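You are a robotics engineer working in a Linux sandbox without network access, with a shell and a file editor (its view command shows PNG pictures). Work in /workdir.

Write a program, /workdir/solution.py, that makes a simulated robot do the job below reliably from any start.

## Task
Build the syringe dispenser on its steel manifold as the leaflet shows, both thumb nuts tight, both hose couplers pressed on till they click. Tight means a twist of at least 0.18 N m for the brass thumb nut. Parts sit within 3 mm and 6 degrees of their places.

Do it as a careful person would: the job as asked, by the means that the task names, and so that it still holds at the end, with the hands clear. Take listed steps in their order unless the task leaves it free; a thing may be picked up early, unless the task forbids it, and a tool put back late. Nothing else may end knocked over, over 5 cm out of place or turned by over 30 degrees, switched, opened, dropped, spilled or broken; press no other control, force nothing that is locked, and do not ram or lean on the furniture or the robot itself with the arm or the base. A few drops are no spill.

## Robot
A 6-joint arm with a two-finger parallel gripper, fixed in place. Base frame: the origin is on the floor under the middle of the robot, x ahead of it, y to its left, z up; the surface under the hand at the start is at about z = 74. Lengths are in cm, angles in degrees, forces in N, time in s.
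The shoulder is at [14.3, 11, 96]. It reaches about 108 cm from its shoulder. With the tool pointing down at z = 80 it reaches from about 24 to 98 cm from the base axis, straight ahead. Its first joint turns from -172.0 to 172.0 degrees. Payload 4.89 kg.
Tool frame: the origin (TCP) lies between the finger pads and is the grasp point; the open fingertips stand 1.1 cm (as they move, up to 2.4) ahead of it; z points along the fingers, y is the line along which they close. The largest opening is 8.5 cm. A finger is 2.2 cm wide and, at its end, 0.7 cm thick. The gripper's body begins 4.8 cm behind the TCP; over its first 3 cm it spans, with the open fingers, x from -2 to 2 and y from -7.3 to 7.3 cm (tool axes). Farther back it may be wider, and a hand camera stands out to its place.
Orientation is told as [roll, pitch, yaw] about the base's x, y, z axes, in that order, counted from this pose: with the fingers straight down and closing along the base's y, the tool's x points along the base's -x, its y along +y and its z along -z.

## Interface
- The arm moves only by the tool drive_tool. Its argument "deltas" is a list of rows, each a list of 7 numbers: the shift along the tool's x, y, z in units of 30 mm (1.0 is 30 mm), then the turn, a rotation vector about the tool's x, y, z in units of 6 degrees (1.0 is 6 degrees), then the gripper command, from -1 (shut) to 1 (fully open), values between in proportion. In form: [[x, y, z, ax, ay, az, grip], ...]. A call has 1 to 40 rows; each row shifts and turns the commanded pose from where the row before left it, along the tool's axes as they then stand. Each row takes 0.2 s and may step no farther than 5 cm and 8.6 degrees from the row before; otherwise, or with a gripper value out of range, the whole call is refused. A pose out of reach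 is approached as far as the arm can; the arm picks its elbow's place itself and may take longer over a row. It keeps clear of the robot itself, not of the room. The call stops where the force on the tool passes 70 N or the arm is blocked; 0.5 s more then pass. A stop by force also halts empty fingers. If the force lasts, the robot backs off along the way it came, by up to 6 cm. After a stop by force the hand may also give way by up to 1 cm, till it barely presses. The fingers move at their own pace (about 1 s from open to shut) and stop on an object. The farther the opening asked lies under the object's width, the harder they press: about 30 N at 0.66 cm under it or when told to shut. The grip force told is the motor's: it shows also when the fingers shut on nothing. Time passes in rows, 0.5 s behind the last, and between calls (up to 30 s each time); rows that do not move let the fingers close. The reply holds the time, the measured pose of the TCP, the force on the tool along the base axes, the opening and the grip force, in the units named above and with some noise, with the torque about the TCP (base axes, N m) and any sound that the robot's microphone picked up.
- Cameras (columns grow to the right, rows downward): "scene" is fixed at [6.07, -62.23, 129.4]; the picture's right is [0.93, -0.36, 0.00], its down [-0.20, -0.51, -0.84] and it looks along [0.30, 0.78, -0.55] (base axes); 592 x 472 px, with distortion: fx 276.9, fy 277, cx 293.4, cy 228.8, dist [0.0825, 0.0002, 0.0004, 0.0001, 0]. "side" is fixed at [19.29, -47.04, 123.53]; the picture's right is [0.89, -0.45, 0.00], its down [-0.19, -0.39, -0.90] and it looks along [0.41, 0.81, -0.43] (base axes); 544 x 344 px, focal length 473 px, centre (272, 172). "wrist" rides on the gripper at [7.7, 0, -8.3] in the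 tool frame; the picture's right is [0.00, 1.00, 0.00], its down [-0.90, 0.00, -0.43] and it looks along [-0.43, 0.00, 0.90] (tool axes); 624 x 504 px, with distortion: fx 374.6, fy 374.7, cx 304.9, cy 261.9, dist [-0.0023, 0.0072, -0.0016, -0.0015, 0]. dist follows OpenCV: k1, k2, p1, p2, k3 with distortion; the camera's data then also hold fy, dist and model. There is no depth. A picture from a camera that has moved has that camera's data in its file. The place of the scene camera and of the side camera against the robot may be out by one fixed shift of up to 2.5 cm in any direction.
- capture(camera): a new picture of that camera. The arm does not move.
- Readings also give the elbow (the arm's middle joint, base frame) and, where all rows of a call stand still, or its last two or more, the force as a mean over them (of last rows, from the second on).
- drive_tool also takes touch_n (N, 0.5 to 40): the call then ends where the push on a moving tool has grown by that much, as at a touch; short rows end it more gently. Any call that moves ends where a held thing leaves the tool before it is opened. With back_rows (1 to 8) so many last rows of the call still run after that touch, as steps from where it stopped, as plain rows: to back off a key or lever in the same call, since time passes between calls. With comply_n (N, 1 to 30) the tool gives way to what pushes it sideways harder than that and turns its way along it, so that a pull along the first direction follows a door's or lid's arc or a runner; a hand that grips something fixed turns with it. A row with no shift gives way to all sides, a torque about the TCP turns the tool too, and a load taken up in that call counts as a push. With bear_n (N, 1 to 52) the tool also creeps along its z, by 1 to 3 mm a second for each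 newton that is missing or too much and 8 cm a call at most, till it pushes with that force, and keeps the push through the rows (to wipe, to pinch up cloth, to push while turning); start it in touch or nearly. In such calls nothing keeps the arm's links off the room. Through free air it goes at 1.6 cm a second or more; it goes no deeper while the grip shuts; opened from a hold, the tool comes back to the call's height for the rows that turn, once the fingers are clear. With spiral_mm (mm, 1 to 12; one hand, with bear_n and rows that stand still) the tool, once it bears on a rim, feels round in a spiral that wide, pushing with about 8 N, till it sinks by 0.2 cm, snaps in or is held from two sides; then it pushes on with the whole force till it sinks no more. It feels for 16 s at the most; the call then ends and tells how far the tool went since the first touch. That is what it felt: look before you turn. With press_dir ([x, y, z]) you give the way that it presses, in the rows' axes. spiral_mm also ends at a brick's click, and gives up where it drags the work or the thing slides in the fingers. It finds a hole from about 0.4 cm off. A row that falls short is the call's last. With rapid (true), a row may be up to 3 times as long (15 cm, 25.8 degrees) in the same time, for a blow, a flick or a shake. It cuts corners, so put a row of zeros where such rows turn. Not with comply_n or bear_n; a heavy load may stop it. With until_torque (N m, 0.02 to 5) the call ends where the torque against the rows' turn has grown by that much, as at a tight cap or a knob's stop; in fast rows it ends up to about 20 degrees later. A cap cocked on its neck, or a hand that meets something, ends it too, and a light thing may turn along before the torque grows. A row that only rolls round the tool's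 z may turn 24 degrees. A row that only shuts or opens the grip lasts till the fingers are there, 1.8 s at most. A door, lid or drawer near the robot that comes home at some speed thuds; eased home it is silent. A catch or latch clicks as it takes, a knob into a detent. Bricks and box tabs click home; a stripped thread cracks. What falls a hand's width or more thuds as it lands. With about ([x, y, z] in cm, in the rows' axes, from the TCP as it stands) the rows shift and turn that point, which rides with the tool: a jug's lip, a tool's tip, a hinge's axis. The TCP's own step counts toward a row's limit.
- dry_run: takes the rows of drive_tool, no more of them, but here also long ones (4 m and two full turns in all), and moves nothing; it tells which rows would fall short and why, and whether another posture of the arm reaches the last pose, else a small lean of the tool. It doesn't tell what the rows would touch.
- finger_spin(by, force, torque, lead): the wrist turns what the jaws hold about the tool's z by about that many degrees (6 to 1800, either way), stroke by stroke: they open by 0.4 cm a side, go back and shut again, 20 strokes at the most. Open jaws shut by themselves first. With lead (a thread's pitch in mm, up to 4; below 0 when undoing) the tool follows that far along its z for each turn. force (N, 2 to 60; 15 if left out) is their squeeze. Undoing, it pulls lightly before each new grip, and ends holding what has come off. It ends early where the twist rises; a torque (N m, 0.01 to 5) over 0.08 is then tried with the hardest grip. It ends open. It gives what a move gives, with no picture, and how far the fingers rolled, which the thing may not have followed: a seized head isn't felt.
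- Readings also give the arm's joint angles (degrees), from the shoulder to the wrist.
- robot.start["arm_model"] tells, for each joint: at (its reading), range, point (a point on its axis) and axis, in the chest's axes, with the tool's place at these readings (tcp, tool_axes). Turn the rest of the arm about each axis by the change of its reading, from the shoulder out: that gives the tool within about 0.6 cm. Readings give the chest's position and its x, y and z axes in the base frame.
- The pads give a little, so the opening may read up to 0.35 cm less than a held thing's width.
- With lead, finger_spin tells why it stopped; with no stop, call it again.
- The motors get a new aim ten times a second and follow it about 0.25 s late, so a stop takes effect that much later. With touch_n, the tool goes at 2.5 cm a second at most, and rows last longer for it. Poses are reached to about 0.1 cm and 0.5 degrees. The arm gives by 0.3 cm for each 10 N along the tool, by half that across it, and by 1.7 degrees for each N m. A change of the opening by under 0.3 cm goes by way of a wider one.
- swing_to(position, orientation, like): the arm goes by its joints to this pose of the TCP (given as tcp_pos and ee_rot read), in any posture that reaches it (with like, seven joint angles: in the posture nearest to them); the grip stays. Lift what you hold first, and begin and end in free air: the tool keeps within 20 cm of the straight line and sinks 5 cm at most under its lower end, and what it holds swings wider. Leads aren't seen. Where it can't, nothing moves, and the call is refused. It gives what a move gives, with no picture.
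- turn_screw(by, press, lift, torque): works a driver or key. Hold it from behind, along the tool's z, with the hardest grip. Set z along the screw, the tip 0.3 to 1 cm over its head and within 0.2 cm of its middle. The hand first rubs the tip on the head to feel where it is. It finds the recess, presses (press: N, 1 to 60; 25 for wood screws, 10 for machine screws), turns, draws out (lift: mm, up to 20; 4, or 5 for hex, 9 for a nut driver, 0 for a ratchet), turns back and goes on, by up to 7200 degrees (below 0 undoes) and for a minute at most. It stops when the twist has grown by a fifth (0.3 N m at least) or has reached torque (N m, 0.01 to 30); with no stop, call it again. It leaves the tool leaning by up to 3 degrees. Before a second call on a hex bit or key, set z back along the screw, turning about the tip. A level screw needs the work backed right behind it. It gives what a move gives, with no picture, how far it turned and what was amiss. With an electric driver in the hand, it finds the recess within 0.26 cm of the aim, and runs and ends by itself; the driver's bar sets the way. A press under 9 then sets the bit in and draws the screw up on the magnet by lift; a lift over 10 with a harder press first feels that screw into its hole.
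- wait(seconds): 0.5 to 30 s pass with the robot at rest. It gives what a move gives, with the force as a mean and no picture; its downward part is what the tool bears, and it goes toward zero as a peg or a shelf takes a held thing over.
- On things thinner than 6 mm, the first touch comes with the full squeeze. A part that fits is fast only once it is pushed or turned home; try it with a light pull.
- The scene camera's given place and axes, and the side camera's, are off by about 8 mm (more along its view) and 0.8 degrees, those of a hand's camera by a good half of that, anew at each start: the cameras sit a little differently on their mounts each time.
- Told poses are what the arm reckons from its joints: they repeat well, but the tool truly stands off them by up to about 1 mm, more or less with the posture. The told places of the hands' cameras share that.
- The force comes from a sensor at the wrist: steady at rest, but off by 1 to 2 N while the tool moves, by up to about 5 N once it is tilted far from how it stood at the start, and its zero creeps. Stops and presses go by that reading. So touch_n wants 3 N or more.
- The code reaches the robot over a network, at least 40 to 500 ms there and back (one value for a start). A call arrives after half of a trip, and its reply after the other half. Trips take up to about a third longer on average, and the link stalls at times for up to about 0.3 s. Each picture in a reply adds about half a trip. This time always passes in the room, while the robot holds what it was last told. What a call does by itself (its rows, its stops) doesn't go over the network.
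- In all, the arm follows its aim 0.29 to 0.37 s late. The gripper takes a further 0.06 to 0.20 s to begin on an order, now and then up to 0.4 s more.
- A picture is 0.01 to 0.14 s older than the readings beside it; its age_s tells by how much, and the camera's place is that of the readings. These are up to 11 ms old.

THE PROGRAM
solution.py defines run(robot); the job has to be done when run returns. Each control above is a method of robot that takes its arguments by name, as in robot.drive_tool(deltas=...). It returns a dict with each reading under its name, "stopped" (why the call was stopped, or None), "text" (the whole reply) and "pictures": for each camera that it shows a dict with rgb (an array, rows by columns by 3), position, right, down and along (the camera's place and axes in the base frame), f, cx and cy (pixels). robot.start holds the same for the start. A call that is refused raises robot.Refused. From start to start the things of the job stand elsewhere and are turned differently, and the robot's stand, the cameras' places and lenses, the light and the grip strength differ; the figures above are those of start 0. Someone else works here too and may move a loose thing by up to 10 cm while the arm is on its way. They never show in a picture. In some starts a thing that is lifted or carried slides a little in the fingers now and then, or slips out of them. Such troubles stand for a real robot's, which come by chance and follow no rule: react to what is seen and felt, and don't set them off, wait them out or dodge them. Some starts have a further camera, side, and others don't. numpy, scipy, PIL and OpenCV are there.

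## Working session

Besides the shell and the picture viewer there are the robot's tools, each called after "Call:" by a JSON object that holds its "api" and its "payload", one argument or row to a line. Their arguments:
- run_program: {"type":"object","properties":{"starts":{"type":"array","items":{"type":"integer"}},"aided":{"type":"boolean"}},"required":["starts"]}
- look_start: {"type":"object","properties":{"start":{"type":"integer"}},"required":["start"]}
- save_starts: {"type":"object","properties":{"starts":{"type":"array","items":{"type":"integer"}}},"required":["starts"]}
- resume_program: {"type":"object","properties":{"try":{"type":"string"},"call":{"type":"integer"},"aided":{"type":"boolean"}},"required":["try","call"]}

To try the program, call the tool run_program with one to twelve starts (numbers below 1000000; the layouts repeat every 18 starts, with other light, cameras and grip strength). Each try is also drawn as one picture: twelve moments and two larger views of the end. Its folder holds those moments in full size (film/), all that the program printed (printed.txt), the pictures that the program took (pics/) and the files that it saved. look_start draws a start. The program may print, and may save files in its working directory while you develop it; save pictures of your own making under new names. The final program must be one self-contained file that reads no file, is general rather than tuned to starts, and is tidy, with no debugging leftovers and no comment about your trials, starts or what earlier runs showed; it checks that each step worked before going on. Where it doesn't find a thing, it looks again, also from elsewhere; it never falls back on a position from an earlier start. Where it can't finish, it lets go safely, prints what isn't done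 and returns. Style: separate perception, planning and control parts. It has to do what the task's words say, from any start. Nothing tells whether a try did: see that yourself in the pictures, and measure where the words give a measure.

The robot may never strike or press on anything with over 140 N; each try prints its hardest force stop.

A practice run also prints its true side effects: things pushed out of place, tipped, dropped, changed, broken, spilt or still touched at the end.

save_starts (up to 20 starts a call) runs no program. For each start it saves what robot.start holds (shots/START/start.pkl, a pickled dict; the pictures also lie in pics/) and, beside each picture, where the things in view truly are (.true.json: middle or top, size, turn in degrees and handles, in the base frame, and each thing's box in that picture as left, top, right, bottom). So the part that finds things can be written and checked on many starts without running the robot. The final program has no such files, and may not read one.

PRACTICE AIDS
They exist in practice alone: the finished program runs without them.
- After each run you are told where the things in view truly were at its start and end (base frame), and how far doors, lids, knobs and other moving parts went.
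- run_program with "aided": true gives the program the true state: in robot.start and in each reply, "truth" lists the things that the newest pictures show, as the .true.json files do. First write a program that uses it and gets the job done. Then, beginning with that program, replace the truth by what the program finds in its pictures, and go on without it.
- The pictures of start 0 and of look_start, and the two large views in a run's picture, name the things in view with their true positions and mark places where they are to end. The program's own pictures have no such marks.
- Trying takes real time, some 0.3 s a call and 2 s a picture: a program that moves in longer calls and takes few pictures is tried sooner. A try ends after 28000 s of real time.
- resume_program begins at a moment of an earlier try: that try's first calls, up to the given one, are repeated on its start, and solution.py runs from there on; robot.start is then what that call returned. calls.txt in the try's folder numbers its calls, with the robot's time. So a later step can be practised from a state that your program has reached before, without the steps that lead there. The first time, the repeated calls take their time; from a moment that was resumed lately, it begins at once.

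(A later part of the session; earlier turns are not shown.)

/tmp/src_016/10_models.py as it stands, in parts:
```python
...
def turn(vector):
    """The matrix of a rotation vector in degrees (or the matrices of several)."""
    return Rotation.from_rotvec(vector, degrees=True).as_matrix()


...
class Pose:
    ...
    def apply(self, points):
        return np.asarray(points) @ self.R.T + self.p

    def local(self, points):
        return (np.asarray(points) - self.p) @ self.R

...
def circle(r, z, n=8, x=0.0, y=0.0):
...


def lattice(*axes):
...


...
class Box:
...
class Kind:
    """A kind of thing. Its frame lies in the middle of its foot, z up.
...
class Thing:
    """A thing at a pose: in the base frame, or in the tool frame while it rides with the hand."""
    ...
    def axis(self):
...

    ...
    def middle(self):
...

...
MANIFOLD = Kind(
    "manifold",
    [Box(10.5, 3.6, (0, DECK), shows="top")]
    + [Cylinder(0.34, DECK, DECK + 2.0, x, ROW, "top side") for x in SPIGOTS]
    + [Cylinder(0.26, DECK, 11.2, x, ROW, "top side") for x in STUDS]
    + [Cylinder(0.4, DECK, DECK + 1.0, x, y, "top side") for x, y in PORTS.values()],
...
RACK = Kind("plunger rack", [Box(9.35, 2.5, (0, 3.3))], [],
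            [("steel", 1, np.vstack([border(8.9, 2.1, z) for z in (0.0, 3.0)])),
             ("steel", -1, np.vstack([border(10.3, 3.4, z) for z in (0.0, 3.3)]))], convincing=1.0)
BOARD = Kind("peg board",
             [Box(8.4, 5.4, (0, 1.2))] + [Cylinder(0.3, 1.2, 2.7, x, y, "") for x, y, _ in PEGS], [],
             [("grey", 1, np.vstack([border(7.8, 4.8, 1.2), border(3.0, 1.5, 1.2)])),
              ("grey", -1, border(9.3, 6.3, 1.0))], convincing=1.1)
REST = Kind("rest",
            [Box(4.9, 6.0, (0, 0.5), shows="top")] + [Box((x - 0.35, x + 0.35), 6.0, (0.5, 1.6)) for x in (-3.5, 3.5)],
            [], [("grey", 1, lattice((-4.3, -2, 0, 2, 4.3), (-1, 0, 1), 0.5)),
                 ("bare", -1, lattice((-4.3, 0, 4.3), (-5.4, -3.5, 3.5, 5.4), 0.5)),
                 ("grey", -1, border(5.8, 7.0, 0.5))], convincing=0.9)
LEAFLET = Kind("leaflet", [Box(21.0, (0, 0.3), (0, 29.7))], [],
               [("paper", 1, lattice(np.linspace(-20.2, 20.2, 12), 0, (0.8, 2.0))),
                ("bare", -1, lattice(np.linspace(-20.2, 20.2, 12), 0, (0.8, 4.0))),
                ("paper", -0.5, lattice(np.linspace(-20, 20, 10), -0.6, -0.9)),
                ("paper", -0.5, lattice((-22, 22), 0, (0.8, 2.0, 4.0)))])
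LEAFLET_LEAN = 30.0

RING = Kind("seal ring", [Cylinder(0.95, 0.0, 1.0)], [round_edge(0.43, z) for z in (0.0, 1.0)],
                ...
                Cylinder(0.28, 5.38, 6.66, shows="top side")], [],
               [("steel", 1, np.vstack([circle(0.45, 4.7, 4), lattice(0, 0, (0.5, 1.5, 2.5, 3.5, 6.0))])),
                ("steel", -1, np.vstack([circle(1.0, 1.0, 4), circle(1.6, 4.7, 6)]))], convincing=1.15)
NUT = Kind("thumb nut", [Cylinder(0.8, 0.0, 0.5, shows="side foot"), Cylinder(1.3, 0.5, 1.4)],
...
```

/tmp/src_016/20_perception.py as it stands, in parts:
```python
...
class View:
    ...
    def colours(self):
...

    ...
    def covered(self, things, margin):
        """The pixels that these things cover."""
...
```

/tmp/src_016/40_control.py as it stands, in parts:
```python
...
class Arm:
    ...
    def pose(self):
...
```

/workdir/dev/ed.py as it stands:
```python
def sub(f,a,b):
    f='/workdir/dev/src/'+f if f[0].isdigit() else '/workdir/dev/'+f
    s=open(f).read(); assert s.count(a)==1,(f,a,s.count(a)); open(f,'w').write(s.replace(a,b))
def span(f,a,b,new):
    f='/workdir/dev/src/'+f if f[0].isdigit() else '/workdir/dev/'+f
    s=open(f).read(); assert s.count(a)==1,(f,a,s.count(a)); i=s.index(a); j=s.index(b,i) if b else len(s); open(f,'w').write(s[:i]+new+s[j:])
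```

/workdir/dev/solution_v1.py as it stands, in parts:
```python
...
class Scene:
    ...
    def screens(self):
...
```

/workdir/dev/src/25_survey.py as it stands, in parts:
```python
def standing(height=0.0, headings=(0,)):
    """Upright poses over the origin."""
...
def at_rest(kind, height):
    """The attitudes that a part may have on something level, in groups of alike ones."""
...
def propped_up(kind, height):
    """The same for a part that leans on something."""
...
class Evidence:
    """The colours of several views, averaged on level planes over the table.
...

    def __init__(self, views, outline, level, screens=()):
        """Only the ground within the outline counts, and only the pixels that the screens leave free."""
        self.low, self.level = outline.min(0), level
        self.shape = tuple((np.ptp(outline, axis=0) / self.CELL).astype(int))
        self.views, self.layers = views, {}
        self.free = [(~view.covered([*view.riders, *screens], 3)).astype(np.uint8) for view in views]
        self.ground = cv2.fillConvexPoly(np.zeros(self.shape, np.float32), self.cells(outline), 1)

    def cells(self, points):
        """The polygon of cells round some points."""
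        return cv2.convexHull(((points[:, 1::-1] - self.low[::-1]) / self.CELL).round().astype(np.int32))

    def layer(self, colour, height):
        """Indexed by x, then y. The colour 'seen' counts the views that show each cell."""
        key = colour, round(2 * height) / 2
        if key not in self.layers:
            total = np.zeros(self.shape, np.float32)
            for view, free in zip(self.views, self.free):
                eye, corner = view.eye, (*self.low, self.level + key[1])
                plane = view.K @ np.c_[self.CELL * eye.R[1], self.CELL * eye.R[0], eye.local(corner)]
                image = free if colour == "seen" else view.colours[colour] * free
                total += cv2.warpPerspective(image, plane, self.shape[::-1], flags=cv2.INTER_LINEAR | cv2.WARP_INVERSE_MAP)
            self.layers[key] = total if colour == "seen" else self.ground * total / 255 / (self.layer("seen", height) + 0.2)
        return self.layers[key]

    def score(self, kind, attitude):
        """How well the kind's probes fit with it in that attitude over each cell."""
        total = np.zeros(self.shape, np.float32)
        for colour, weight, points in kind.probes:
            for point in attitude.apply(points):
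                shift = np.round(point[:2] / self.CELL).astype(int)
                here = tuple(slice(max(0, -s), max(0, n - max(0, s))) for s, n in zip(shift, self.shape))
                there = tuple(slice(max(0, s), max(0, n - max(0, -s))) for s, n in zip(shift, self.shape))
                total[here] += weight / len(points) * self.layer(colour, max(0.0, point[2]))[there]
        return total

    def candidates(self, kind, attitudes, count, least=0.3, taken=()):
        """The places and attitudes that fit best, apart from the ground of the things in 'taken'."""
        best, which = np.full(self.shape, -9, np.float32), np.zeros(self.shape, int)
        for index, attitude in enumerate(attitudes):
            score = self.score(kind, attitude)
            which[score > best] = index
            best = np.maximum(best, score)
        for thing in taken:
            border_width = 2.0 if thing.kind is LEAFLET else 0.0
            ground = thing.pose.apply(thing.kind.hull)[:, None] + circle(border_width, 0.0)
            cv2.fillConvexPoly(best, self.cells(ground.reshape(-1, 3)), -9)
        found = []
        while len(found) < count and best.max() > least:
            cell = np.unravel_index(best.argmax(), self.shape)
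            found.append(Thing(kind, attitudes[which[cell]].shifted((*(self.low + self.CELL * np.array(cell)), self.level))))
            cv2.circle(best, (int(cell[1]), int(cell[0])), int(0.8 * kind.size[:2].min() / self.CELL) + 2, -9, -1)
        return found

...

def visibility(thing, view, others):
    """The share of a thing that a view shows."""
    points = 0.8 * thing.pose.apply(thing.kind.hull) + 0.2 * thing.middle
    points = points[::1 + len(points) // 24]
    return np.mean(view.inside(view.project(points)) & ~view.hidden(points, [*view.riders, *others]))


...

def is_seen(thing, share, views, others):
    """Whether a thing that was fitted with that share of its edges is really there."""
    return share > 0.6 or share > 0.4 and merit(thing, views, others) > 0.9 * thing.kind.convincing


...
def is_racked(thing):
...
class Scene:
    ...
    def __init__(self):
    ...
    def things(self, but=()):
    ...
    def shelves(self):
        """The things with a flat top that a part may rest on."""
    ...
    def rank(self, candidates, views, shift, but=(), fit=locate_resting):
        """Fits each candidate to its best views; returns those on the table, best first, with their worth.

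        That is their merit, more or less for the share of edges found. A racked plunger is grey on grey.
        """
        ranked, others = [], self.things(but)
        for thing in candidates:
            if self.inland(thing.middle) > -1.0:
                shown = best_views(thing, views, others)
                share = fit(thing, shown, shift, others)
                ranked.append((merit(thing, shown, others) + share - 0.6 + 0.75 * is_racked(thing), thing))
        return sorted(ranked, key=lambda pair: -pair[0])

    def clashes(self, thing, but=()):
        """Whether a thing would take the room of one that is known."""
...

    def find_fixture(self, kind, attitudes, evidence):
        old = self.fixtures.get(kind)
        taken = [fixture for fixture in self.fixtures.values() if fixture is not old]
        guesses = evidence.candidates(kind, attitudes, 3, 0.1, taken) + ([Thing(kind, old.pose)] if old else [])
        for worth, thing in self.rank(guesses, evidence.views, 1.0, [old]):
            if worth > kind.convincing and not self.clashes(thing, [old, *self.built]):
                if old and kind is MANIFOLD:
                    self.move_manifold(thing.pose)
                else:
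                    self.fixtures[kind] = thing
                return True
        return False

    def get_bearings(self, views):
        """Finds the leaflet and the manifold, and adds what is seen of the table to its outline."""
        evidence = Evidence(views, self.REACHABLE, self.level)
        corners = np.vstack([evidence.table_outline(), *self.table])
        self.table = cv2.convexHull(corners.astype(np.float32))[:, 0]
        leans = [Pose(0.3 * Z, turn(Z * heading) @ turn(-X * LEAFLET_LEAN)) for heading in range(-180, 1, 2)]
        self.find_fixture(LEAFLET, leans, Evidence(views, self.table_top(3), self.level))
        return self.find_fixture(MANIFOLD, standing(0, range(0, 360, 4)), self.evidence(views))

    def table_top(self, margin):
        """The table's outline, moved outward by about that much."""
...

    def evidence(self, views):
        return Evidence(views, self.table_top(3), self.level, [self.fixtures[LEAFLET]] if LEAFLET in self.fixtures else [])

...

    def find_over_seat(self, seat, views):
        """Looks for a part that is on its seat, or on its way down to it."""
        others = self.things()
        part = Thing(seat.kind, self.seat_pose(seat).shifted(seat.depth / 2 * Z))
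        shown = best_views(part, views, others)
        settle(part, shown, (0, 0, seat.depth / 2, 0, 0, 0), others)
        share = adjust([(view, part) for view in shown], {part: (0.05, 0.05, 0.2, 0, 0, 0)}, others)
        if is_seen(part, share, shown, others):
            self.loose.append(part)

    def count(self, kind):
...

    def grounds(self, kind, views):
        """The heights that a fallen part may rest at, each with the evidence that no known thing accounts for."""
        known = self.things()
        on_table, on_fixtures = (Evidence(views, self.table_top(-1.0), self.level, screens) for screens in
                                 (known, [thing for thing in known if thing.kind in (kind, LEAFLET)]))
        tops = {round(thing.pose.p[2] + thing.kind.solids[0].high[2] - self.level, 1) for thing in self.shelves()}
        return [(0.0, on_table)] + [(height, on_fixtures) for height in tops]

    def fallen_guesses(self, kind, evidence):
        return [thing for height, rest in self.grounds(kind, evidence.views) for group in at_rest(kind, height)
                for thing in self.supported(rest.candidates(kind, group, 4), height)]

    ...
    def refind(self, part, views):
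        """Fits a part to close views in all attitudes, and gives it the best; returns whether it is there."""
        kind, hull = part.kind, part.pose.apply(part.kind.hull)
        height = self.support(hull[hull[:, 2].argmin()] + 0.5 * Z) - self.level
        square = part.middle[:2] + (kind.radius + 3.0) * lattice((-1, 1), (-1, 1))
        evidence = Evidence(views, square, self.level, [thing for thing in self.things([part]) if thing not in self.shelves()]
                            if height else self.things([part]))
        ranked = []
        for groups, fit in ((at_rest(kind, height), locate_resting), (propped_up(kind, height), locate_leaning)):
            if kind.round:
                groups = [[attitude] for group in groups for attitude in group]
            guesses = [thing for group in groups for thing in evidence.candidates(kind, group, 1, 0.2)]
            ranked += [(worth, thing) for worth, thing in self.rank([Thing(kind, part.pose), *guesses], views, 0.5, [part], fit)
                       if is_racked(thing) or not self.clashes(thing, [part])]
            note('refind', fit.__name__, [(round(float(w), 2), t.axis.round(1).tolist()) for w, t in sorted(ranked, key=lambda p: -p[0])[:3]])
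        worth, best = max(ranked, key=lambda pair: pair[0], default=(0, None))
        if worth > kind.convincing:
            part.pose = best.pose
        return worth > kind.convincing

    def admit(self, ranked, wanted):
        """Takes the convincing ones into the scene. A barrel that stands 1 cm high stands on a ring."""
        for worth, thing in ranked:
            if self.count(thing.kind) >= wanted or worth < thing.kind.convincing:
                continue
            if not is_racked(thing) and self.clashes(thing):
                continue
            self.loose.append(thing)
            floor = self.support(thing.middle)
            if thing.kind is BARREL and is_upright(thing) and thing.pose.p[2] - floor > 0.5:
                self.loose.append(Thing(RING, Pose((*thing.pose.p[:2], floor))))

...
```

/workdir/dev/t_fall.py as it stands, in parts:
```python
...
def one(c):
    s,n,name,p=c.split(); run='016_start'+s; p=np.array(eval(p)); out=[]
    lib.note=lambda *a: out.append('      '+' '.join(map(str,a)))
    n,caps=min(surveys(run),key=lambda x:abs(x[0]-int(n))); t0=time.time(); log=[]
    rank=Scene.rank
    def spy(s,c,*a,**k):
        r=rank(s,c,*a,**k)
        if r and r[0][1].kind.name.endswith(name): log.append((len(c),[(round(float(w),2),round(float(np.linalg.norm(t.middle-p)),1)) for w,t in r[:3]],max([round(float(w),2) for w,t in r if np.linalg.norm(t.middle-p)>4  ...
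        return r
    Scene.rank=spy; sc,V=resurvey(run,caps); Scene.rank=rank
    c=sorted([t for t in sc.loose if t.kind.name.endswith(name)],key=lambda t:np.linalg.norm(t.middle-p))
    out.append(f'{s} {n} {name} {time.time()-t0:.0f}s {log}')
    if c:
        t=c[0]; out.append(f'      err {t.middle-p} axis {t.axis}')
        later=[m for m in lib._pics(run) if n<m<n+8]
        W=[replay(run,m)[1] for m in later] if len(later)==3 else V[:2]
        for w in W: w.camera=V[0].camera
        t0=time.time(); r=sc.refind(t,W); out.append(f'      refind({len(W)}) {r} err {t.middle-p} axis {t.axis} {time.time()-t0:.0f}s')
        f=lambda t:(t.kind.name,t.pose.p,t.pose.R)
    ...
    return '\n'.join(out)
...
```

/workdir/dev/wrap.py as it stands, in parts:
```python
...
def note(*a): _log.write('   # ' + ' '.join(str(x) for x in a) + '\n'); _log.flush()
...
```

View /tmp/a.png

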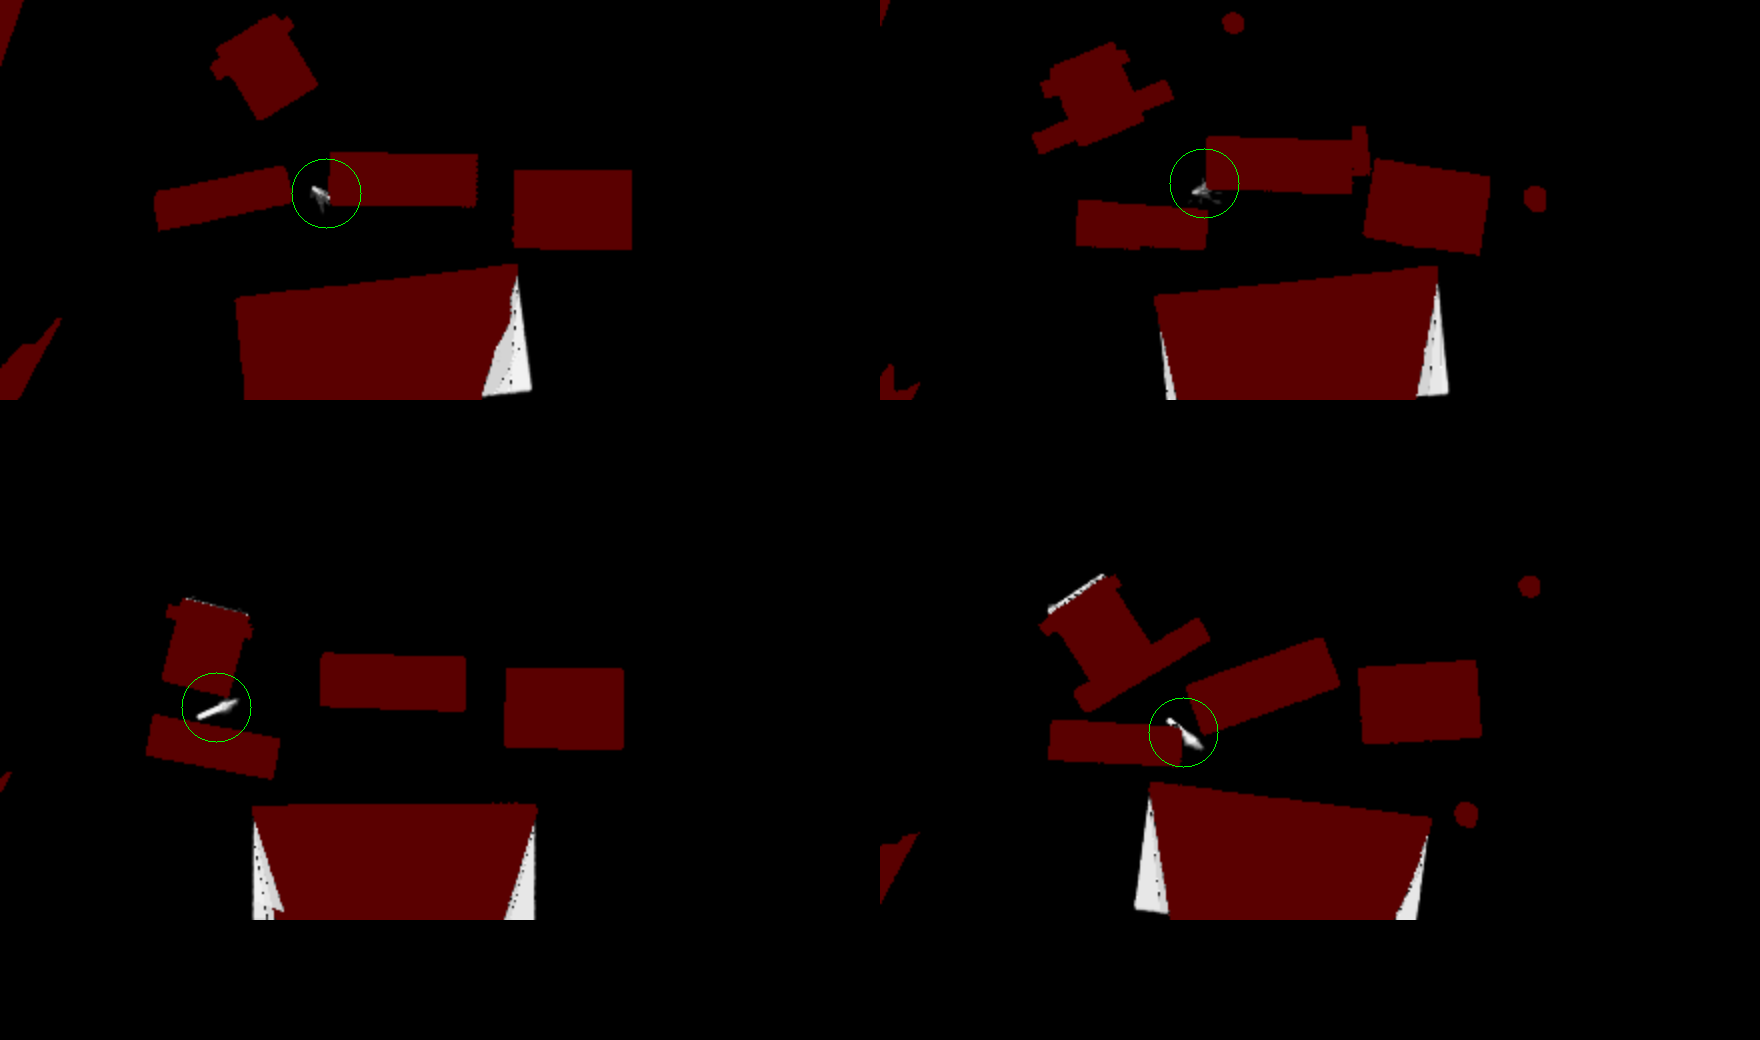

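View /tmp/b.png

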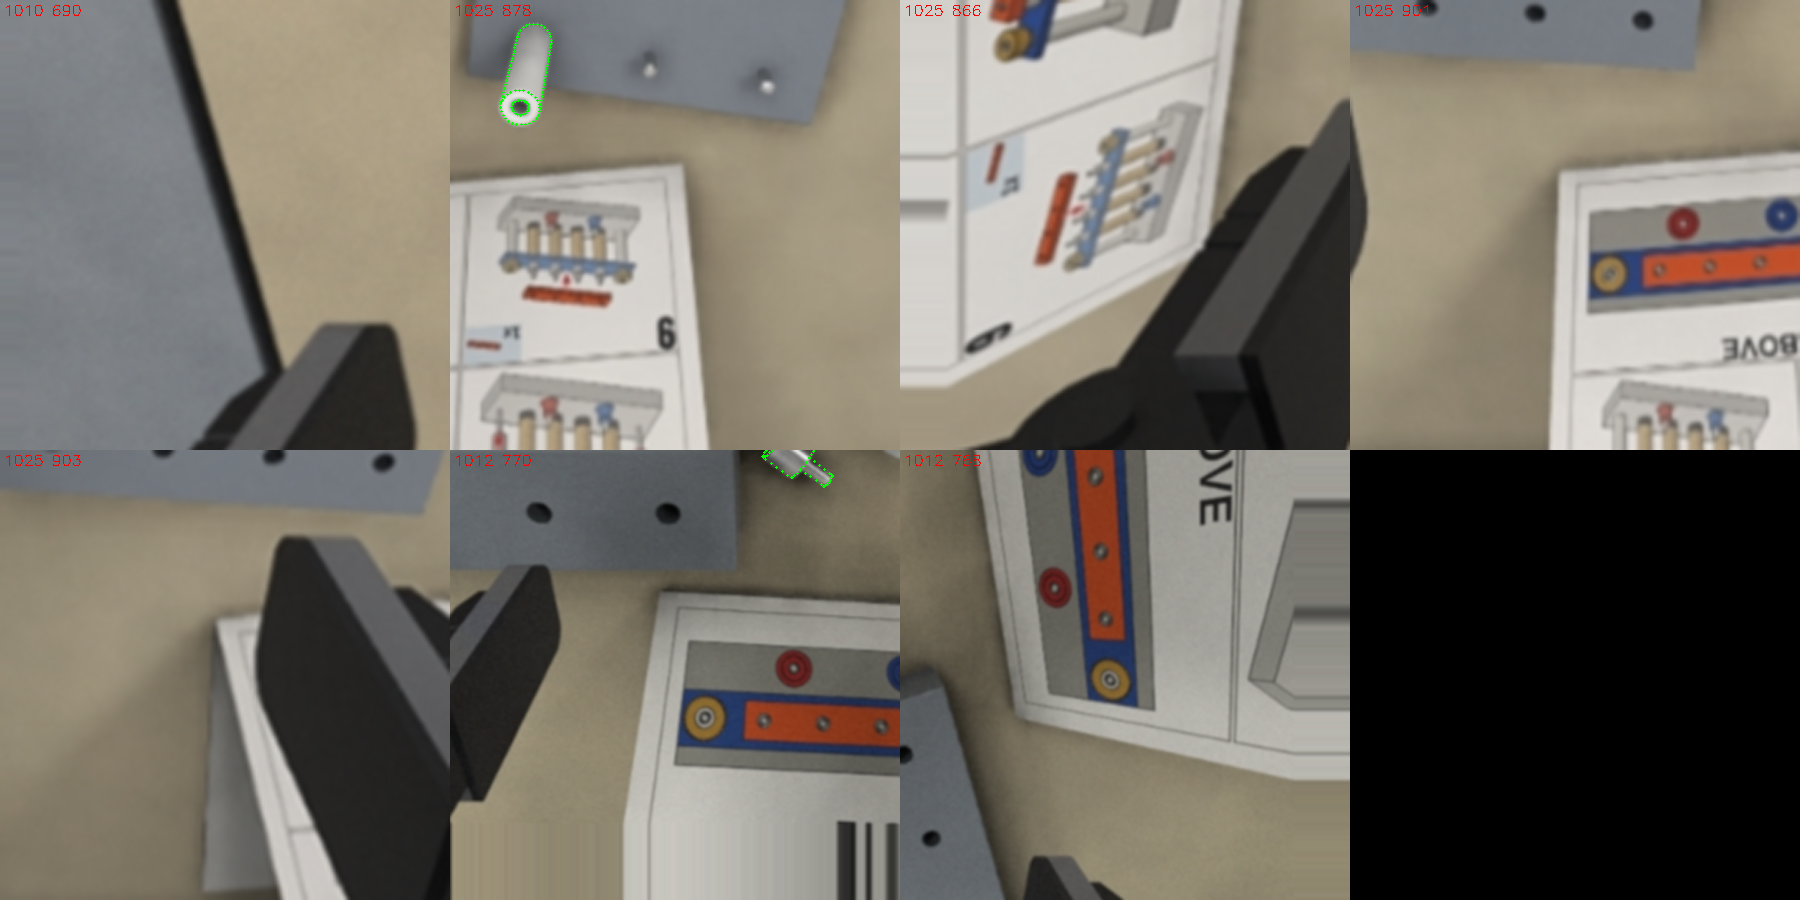

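```bash
cd /workdir/dev && python3 - <<'E'
from ed import *
span('25_survey.py','    def __init__(self, views, outline, level, screens=()):','    def score(','''    def __init__(self, views, outline, level, screens=()):
        """Only those pixels count that look at the ground within the outline, and past the screens."""
        self.low, self.level = outline.min(0), level
        self.shape = tuple((np.ptp(outline, axis=0) / self.CELL).astype(int))
        self.views, self.layers = views, {}
        corners = ((outline - self.low)[:, ::-1] / self.CELL).round().astype(np.int32)
        ground = cv2.fillConvexPoly(np.zeros(self.shape, np.uint8), cv2.convexHull(corners), 1)
        self.free = [cv2.warpPerspective(ground, self.mapping(view, 0.0), view.size) * ~view.covered([*view.riders, *screens], 3)
                     for view in views]

    def mapping(self, view, height):
        """The homography from the cells at a height to the pixels of a view."""
        eye = view.eye
        return view.K @ np.c_[self.CELL * eye.R[1], self.CELL * eye.R[0], eye.local((*self.low, self.level + height))]

    def layer(self, colour, height):
        """Indexed by x, then y. The colour 'seen' counts the views that show each cell."""
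        key = colour, round(2 * height) / 2
        if key not in self.layers:
            total = np.zeros(self.shape, np.float32)
            for view, free in zip(self.views, self.free):
                image = free if colour == "seen" else view.colours[colour] * free
                total += cv2.warpPerspective(image, self.mapping(view, key[1]), self.shape[::-1],
                                             flags=cv2.INTER_LINEAR | cv2.WARP_INVERSE_MAP)
            self.layers[key] = total if colour == "seen" else total / 255 / (self.layer("seen", height) + 0.2)
        return self.layers[key]

''')
sub('25_survey.py','''    def candidates(self, kind, attitudes, count, least=0.3, taken=()):
        """The places and attitudes that fit best, apart from the ground of the things in 'taken'."""''','''    def candidates(self, kind, attitudes, count, least=0.3):
        """The places and attitudes that fit best."""''')
span('25_survey.py','        for thing in taken:\n            border_width','        found = []','')
sub('25_survey.py','''    def find_fixture(self, kind, attitudes, evidence):
        old = self.fixtures.get(kind)
        taken = [fixture for fixture in self.fixtures.values() if fixture is not old]
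        guesses = evidence.candidates(kind, attitudes, 3, 0.1, taken) + ([Thing(kind, old.pose)] if old else [])
        for worth, thing in self.rank(guesses, evidence.views, 1.0, [old]):''','''    def find_fixture(self, kind, attitudes, views):
        old = self.fixtures.get(kind)
        evidence = self.evidence(views, self.table_top(3), [thing for thing in self.things([old]) if thing not in self.built])
        guesses = evidence.candidates(kind, attitudes, 3, 0.1) + ([Thing(kind, old.pose)] if old else [])
        for worth, thing in self.rank(guesses, views, 1.0, [old]):''')
sub('25_survey.py','''        self.find_fixture(LEAFLET, leans, Evidence(views, self.table_top(3), self.level))
        return self.find_fixture(MANIFOLD, standing(0, range(0, 360, 4)), self.evidence(views))''','''        self.find_fixture(LEAFLET, leans, views)
        return self.find_fixture(MANIFOLD, standing(0, range(0, 360, 4)), views)''')
span('25_survey.py','    def evidence(self, views):','    def find_over_seat(','''    def evidence(self, views, outline, screens):
        """The evidence past the screens; the leaflet screens with the card that it stands on."""
        cards = [Thing(LEAFLET_CARD, thing.pose @ Pose(R=turn(X * LEAFLET_LEAN))) for thing in screens if thing.kind is LEAFLET]
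        return Evidence(views, outline, self.level, [*screens, *cards])

    def survey(self, views, held=None, seat=None):
        """Finds the fixtures anew, and all the parts that are neither built in nor held.

        If no part for the seat convinces, the likeliest is taken on trust, to be looked at closely.
        """
        self.loose, doubtful = [], []
        self.get_bearings(views)
        for kind in (BOARD, REST, RACK):
            self.find_fixture(kind, standing(0, range(0, 180, 4)), views)
        evidence = self.evidence(views, self.table_top(3), [thing for thing in self.things() if thing.kind is LEAFLET])
        wanted = {kind: total - sum(thing.kind is kind for thing in (*self.built, held) if thing)
                  for kind, total in self.LOOSE.items()}
        for guesses, fit in ((self.usual_guesses, locate_resting), (self.fallen_guesses, locate_resting),
                             (self.leaning_guesses, locate_leaning)):
            for kind in self.LOOSE:
                if self.count(kind) < wanted[kind]:
                    ranked = self.rank(guesses(kind, evidence), views, 0.5, fit=fit)
                    self.admit([thing for worth, thing in ranked if worth > kind.convincing], wanted[kind])
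                    doubtful += [(worth, thing) for worth, thing in ranked if worth > 0.75 and seat and kind is seat.kind]
        if seat and self.count(seat.kind) < wanted[seat.kind]:
            self.find_over_seat(seat, views)
            self.admit([thing for _, thing in best_first(doubtful) if not is_racked(thing)], 1)

''')
sub('25_survey.py','        return sorted(ranked, key=lambda pair: -pair[0])','        return best_first(ranked)')
sub('25_survey.py','def is_seen(','''def best_first(pairs):
    return sorted(pairs, key=lambda pair: -pair[0])


def is_seen(''')
span('25_survey.py','    def grounds(self, kind, views):','    def fallen_guesses(','''    def grounds(self, kind, views):
        """The heights that a fallen part may rest at, each with the evidence that no known thing accounts for."""
        yield 0.0, self.evidence(views, self.table_top(-0.5), self.things())
        alike = [thing for thing in self.things() if thing.kind in (kind, LEAFLET)]
        for shelf in self.shelves():
            height = shelf.pose.p[2] + shelf.kind.solids[0].high[2] - self.level
            yield height, self.evidence(views, surroundings(shelf, 0.6 * height + kind.radius), alike)

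''')
sub('25_survey.py','def visibility(','''def surroundings(thing, margin):
    """An outline that far round a thing."""
    return (thing.pose.apply(thing.kind.hull)[:, None] + circle(margin, 0.0)).reshape(-1, 3)[:, :2]


def visibility(''')
sub('25_survey.py','''        square = part.middle[:2] + (kind.radius + 3.0) * lattice((-1, 1), (-1, 1))
        evidence = Evidence(views, square, self.level, [thing for thing in self.things([part]) if thing not in self.shelves()]
                            if height else self.things([part]))
''','''        screens = [thing for thing in self.things([part]) if not height or thing.kind in (kind, LEAFLET)]
        evidence = self.evidence(views, surroundings(part, 4.0 + 0.6 * height), screens)
''')
span('25_survey.py','    def admit(self, ranked, wanted):','            self.loose.append(thing)','''    def admit(self, things, wanted):
        """Takes things into the scene, up to the number wanted. A barrel that stands 1 cm high stands on a ring."""
        for thing in things:
            if self.count(thing.kind) >= wanted or not is_racked(thing) and self.clashes(thing):
                continue
''')
sub('10_models.py','LEAFLET_LEAN = 30.0','LEAFLET_LEAN = 30.0\nLEAFLET_CARD = Kind("card under the leaflet", [Box(21.3, (-0.3, 21.0), (-0.3, 0.0))])')
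sub('10_models.py','''[("steel", 1, np.vstack([circle(0.45, 4.7, 4), lattice(0, 0, (0.5, 1.5, 2.5, 3.5, 6.0))])),
                ("steel", -1, np.vstack([circle(1.0, 1.0, 4), circle(1.6, 4.7, 6)]))], convincing=1.15)''','''[("steel", 1, np.vstack([circle(0.55, 4.7, 4), lattice(0, 0, (0.3, 1.4, 2.5, 3.5, 6.3))])),
                ("steel", -1, np.vstack([*(circle(0.95, z, 4) for z in (1.0, 3.2, 6.2)), lattice(0, 0, (-0.6, 7.3))]))],
               convincing=1.15)''')
E
sed -i 's/sc,V=resurvey(run,caps); Scene.rank=rank/sc,V=resurvey(run,caps,[x for _,ss in leaflet_steps() for x in ss if x.kind.name.endswith(name)][-1]); Scene.rank=rank/' t_fall.py
time python3 t_fall.py plunger sleeve ring 1015 nut | grep -v 'refind locate_rest'
```

```text
1015 579 plate 6s [(1, [(2.31, 0.5)], 0)]
      err [ 0.04  0.14 -0.45] axis [0. 0. 1.]
      refind locate_leaning [(2.35, [0.0, 0.0, 1.0]), (2.2, [0.0, -0.0, 1.0]), (2.2, [-0.0, 0.0, 1.0])]
      refind(2) True err [ 0.05  0.15 -0.45] axis [0. 0. 1.] 2s
1015 873 bar 33s [(1, [(1.19, 1.2)], 0), (4, [(0.86, 2.8), (0.84, 1.3), (0.81, 3.7)], 0.34), (17, [(1.86, 0.1), (1.86, 0.1), (1.86, 0.1)], 0.81)]
      err [-0.02 -0.02 -0.11] axis [-0.18 -0.22  0.96]
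      refind locate_leaning [(1.94, [-0.2, -0.2, 1.0]), (1.8, [-0.2, -0.2, 1.0]), (0.46, [0.3, 0.6, 0.8])]
      refind(3) True err [-0.05  0.03 -0.11] axis [-0.18 -0.22  0.96] 2s
1010 683 plunger 23s [(4, [(0.68, 22.0), (0.59, 17.9), (0.54, 12.9)], 0.68), (18, [(0.91, 26.2), (0.73, 12.9), (0.67, 31.3)], 0.91), (36, [(1.47, 0.1), (1.43, 0.1), (1.42, 0.1)], 0.69)]
      err [-0.03 -0.05 -0.04] axis [0.26 0.6  0.76]
      refind locate_leaning [(1.78, [0.3, 0.6, 0.8]), (1.65, [0.3, 0.6, 0.8]), (1.64, [0.3, 0.7, 0.7])]
      refind(3) True err [-0.01  0.02 -0.11] axis [0.28 0.59 0.76] 22s
1010 683 plunger 24s [(4, [(0.68, 22.0), (0.59, 17.9), (0.54, 12.9)], 0.68), (18, [(0.91, 26.2), (0.73, 12.9), (0.67, 31.3)], 0.91), (36, [(1.47, 0.1), (1.43, 0.1), (1.42, 0.1)], 0.69)]
      err [-0.03 -0.05 -0.04] axis [0.26 0.6  0.76]
      refind locate_leaning [(1.78, [0.3, 0.6, 0.8]), (1.65, [0.3, 0.6, 0.8]), (1.64, [0.3, 0.7, 0.7])]
      refind(3) True err [-0.01  0.02 -0.11] axis [0.28 0.59 0.76] 22s
1010 704 plunger 24s [(4, [(0.7, 13.1), (0.65, 22.3), (0.61, 8.7)], 0.7), (15, [(0.92, 26.2), (0.76, 31.2), (0.65, 19.9)], 0.92), (36, [(1.6, 0.2), (1.6, 0.2), (1.56, 0.1)], 0.76)]
      err [-0.02  0.01 -0.17] axis [0.28 0.63 0.72]
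      refind locate_leaning [(1.81, [0.3, 0.6, 0.8]), (1.64, [0.3, 0.6, 0.7]), (1.38, [0.0, -0.0, 1.0])]
      refind(3) True err [-0.    0.05 -0.18] axis [0.27 0.6  0.75] 20s
1025 882 plunger 24s [(4, [(0.85, 17.5), (0.64, 13.4), (0.61, 7.1)], 0.85), (11, [(1.11, 26.9), (0.79, 26.4), (0.58, 15.4)], 1.11), (34, [(1.43, 0.1), (0.91, 27.9), (0.91, 2.5)], 0.91)]
      err [ 0.07  0.01 -0.07] axis [-0.34  0.57  0.75]
      refind locate_leaning [(1.76, [-0.3, 0.6, 0.8]), (1.61, [-0.3, 0.6, 0.8]), (1.38, [0.2, 0.2, -1.0])]
      refind(3) True err [ 0.1   0.05 -0.1 ] axis [-0.34  0.56  0.75] 19s
1025 903 plunger 21s [(4, [(1.0, 7.0), (0.67, 17.7), (0.63, 9.3)], 1.0), (10, [(0.96, 26.8), (0.95, 25.1), (0.72, 3.2)], 0.96), (34, [(1.48, 0.1), (1.04, 0.8), (1.0, 1.3)], 0.79)]
      err [ 0.08  0.   -0.08] axis [-0.35  0.57  0.74]
      refind locate_leaning [(1.44, [-0.3, 0.5, 0.8]), (1.43, [-0.4, 0.4, 0.8]), (1.39, [-0.4, 0.5, 0.8])]
      refind(3) True err [ 0.22  0.08 -0.21] axis [-0.35  0.54  0.77] 19s
1014 725 plunger 10s [(4, [(0.77, 9.1), (0.66, 6.5), (0.62, 7.3)], 0.77), (17, [(1.65, 0.1), (0.81, 60.1), (0.77, 2.6)], 0.81)]
      err [ 0.02  0.01 -0.14] axis [-0.43  0.9   0.1 ]
      refind locate_leaning [(1.74, [-0.4, 0.9, 0.1]), (1.73, [-0.4, 0.9, 0.1]), (1.72, [-0.4, 0.9, 0.1])]
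      refind(3) True err [0.03 0.02 0.03] axis [-0.42  0.9   0.12] 27s
1012 766 plunger 12s [(4, [(0.89, 17.5), (0.66, 5.3), (0.66, 13.2)], 0.89), (11, [(1.76, 0.1), (0.86, 26.2), (0.85, 26.0)], 0.86)]
      err [ 0.05 -0.01  0.01] axis [0.64 0.76 0.11]
      refind locate_leaning [(1.74, [0.6, 0.8, 0.1]), (1.73, [0.6, 0.8, 0.1]), (1.71, [0.6, 0.8, 0.1])]
      refind(3) True err [ 0.04 -0.03  0.04] axis [0.64 0.76 0.09] 30s
1018 218 ring 12s [(8, [(0.64, 61.4), (0.63, 66.2), (0.58, 62.5)], 0.64), (14, [(2.07, 0.1), (1.47, 0.4), (0.87, 33.1)], 0.87)]
      err [-0.    0.02 -0.08] axis [0. 0. 1.]
      refind locate_leaning [(2.07, [0.0, 0.0, 1.0]), (2.07, [0.0, 0.0, 1.0]), (1.97, [-0.0, 0.0, 1.0])]
      refind(2) True err [ 0.03  0.04 -0.08] axis [0. 0. 1.] 5s
1025 429 sleeve 9s [(12, [(2.13, 12.0), (2.13, 12.0), (-0.02, 15.2)], 2.13), (6, [(2.14, 0.1), (1.13, 1.7), (0.98, 1.4)], 0)]
      err [ 0.04 -0.   -0.05] axis [ 0.99  0.1  -0.01]
      refind locate_leaning [(2.11, [-1.0, -0.1, -0.0]), (2.11, [-1.0, -0.1, -0.0]), (2.11, [1.0, 0.1, 0.0])]
      refind(3) True err [0.08 0.   0.02] axis [-0.99 -0.1  -0.  ] 15s
1023 655 nut 7s []
real	3m21.293s
user	6m25.760s
sys	0m0.586s
```

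```bash
cd /workdir/dev && python3 - <<'E'
from ed import *
span('25_survey.py','        ranked = []\n        for groups, fit in ((at_rest','    def admit(','''        ranked = []
        for groups, fit in ((at_rest(kind, height), locate_resting), (propped_up(kind, height), locate_leaning)):
            if kind.round:
                groups = [[attitude] for group in groups for attitude in group]
            guesses = [thing for group in groups for thing in evidence.candidates(kind, group, 1, 0.2)]
            fitted = self.rank([Thing(kind, part.pose), *guesses], views, 0.5, [part], fit)
            ranked = best_first(ranked + [(worth, thing) for worth, thing in fitted if worth > kind.convincing
                                          and (is_racked(thing) or not self.clashes(thing, [part]))])
            note('refind', fit.__name__, [(round(float(w), 2), t.axis.round(1).tolist()) for w, t in fitted[:3]])
            if ranked and ranked[0][0] > kind.convincing + 0.5:
                break
        if ranked:
            part.pose = ranked[0][1].pose
        return bool(ranked)

''')
E
time python3 t_sur.py
```

```text
tart0 2+10s  leaf:/199 mani:187/ boar:190 rest:138 rack:200 plat:215 bar:216 slee:214,206 barr:200,192,188,178,(115) nut:212,209 coup:189 coup:177 ring:203,200,193,189 plun:203,202,194,191
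tart1 2+9s  leaf:/207 mani:197/ boar:182 rest:146 rack:206 plat:226 bar:212 slee:199,196 barr:194,178,175,170 nut:207,201 coup:198 coup:211 ring:211,209,206,203 plun:193,192,182,181
tart2 3+10s  leaf:/224 mani:183/ boar:198 rest:135 rack:200 plat:226 bar:224 slee:210,188 barr:185,185,166,162,(134) nut:214,211 coup:204 coup:203 ring:211,209,206,203 plun:189,189,187,184
    ERR ['hi-reject barrel [67.03 38.63 74.79] [ 1.   -0.06  0.03] 1.34'] MISSING []
tart5 2+9s  leaf:/215 mani:184/ boar:180 rest:126 rack:191 plat:212 bar:215 slee:199,199 barr:195,189,183,177,(101) nut:208,202 coup:174 coup:180 ring:196,194,187,185 plun:192,185,184,182
rt201 2+9s  leaf:/218 mani:190/ boar:195 rest:138 rack:198 plat:219 bar:225 slee:215,194 barr:177,175,173,167 nut:216,213 coup:204 coup:209 ring:211,210,208,205 plun:187,186,181,177
rt202 2+9s  leaf:/211 mani:182/ boar:192 rest:135 rack:193 plat:226 bar:231 slee:214,194 barr:192,188,187,181 nut:220,200 coup:211 coup:215 ring:212,212,212,211 plun:199,191,186,183
rt204 2+10s  leaf:/218 mani:192/ boar:202 rest:139 rack:202 plat:223 bar:226 slee:210,201 barr:195,192,182,168,(85) nut:220,215 coup:218 coup:202 ring:215,215,214,214 plun:207,198,197,192
rt205 2+8s  leaf:/212 mani:186/ boar:184 rest:143 rack:196 plat:223 bar:218 slee:216,169 barr:200,189,186,168 nut:214,199 coup:202 coup:211 ring:210,207,204,203 plun:201,199,192,191
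rt206 2+9s  leaf:(136)/212 mani:194/ boar:196 rest:138 rack:200 plat:224 bar:225 slee:218,205 barr:200,193,192,181 nut:212,199 coup:223 coup:197 ring:216,213,213,205 plun:208,203,201,201
rt207 2+10s  leaf:/219 mani:189/ boar:190 rest:147 rack:198 plat:227 bar:228 slee:201,185 barr:199,195,189,181 nut:207,207 coup:206 coup:208 ring:210,204,194 plun:210,209,197,194
    ERR ['barrel@[75.3 52.  74.9] [ 0.09 -0.82  0.07] tilt90'] MISSING []
rt208 2+9s  leaf:/216 mani:192/ boar:209 rest:117 rack:195 plat:216 bar:222 slee:214,206 barr:190,186,173,172,(121) nut:210,200 coup:220 coup:208 ring:216,215,215,215,(89) plun:211,208,206,193
rt209 2+9s  leaf:/202 mani:191/ boar:192 rest:146 rack:204 plat:229 bar:221 slee:216,207 barr:186,184,176,176 nut:219,214 coup:201 coup:201 ring:210,210,208,208 plun:188,187,183,178
rt210 2+9s  leaf:/221 mani:178/ boar:177 rest:128 rack:188 plat:205 bar:205 slee:207,193 barr:183,165,164,150 nut:206,206 coup:185,(140) coup:179 ring:193,192,191 plun:180,180,179,178
    ERR ['hi-reject blue coupler [ 67.71 -20.25  74.  ] [0. 0. 1.] 1.41', 'ring@[60.4 34.7 74.5] [-0.45  0.27  0.  ] tilt0', 'plunger@[ 78.3 -17.3  77.8] [-0.37  0.06  0.05] tilt0'] MISSING []
rt211 2+9s  leaf:/222 mani:194/ boar:207 rest:139 rack:205,(88) plat:225 bar:226 slee:219,207 barr:200,194,192,192 nut:213,201 coup:215 coup:207 ring:214,212,211,208 plun:201,201,199,196
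rt212 2+10s  leaf:/222 mani:199/ boar:210 rest:155 rack:212 plat:230 bar:222 slee:211,209 barr:200,195,187,180,(153),(139) nut:218,205 coup:215 coup:207 ring:223,220,219,215 plun:203,200,197,196
    ERR ['hi-reject barrel [72.   46.7  74.88] [-0.8  -0.6   0.02] 1.53', 'hi-reject barrel [69.13 29.49 74.93] [-0.95  0.31 -0.04] 1.40'] MISSING []
rt214 2+9s  leaf:/212 mani:193/ boar:201 rest:109 rack:203 plat:224 bar:226 slee:209,194 barr:194,188,184,179,(108),(107),(96) nut:211,203 coup:208 coup:218 ring:218,217,213,209,(89),(88) plun:227,227,223,207
real	1m34.511s
user	3m4.492s
sys	0m0.899s
```

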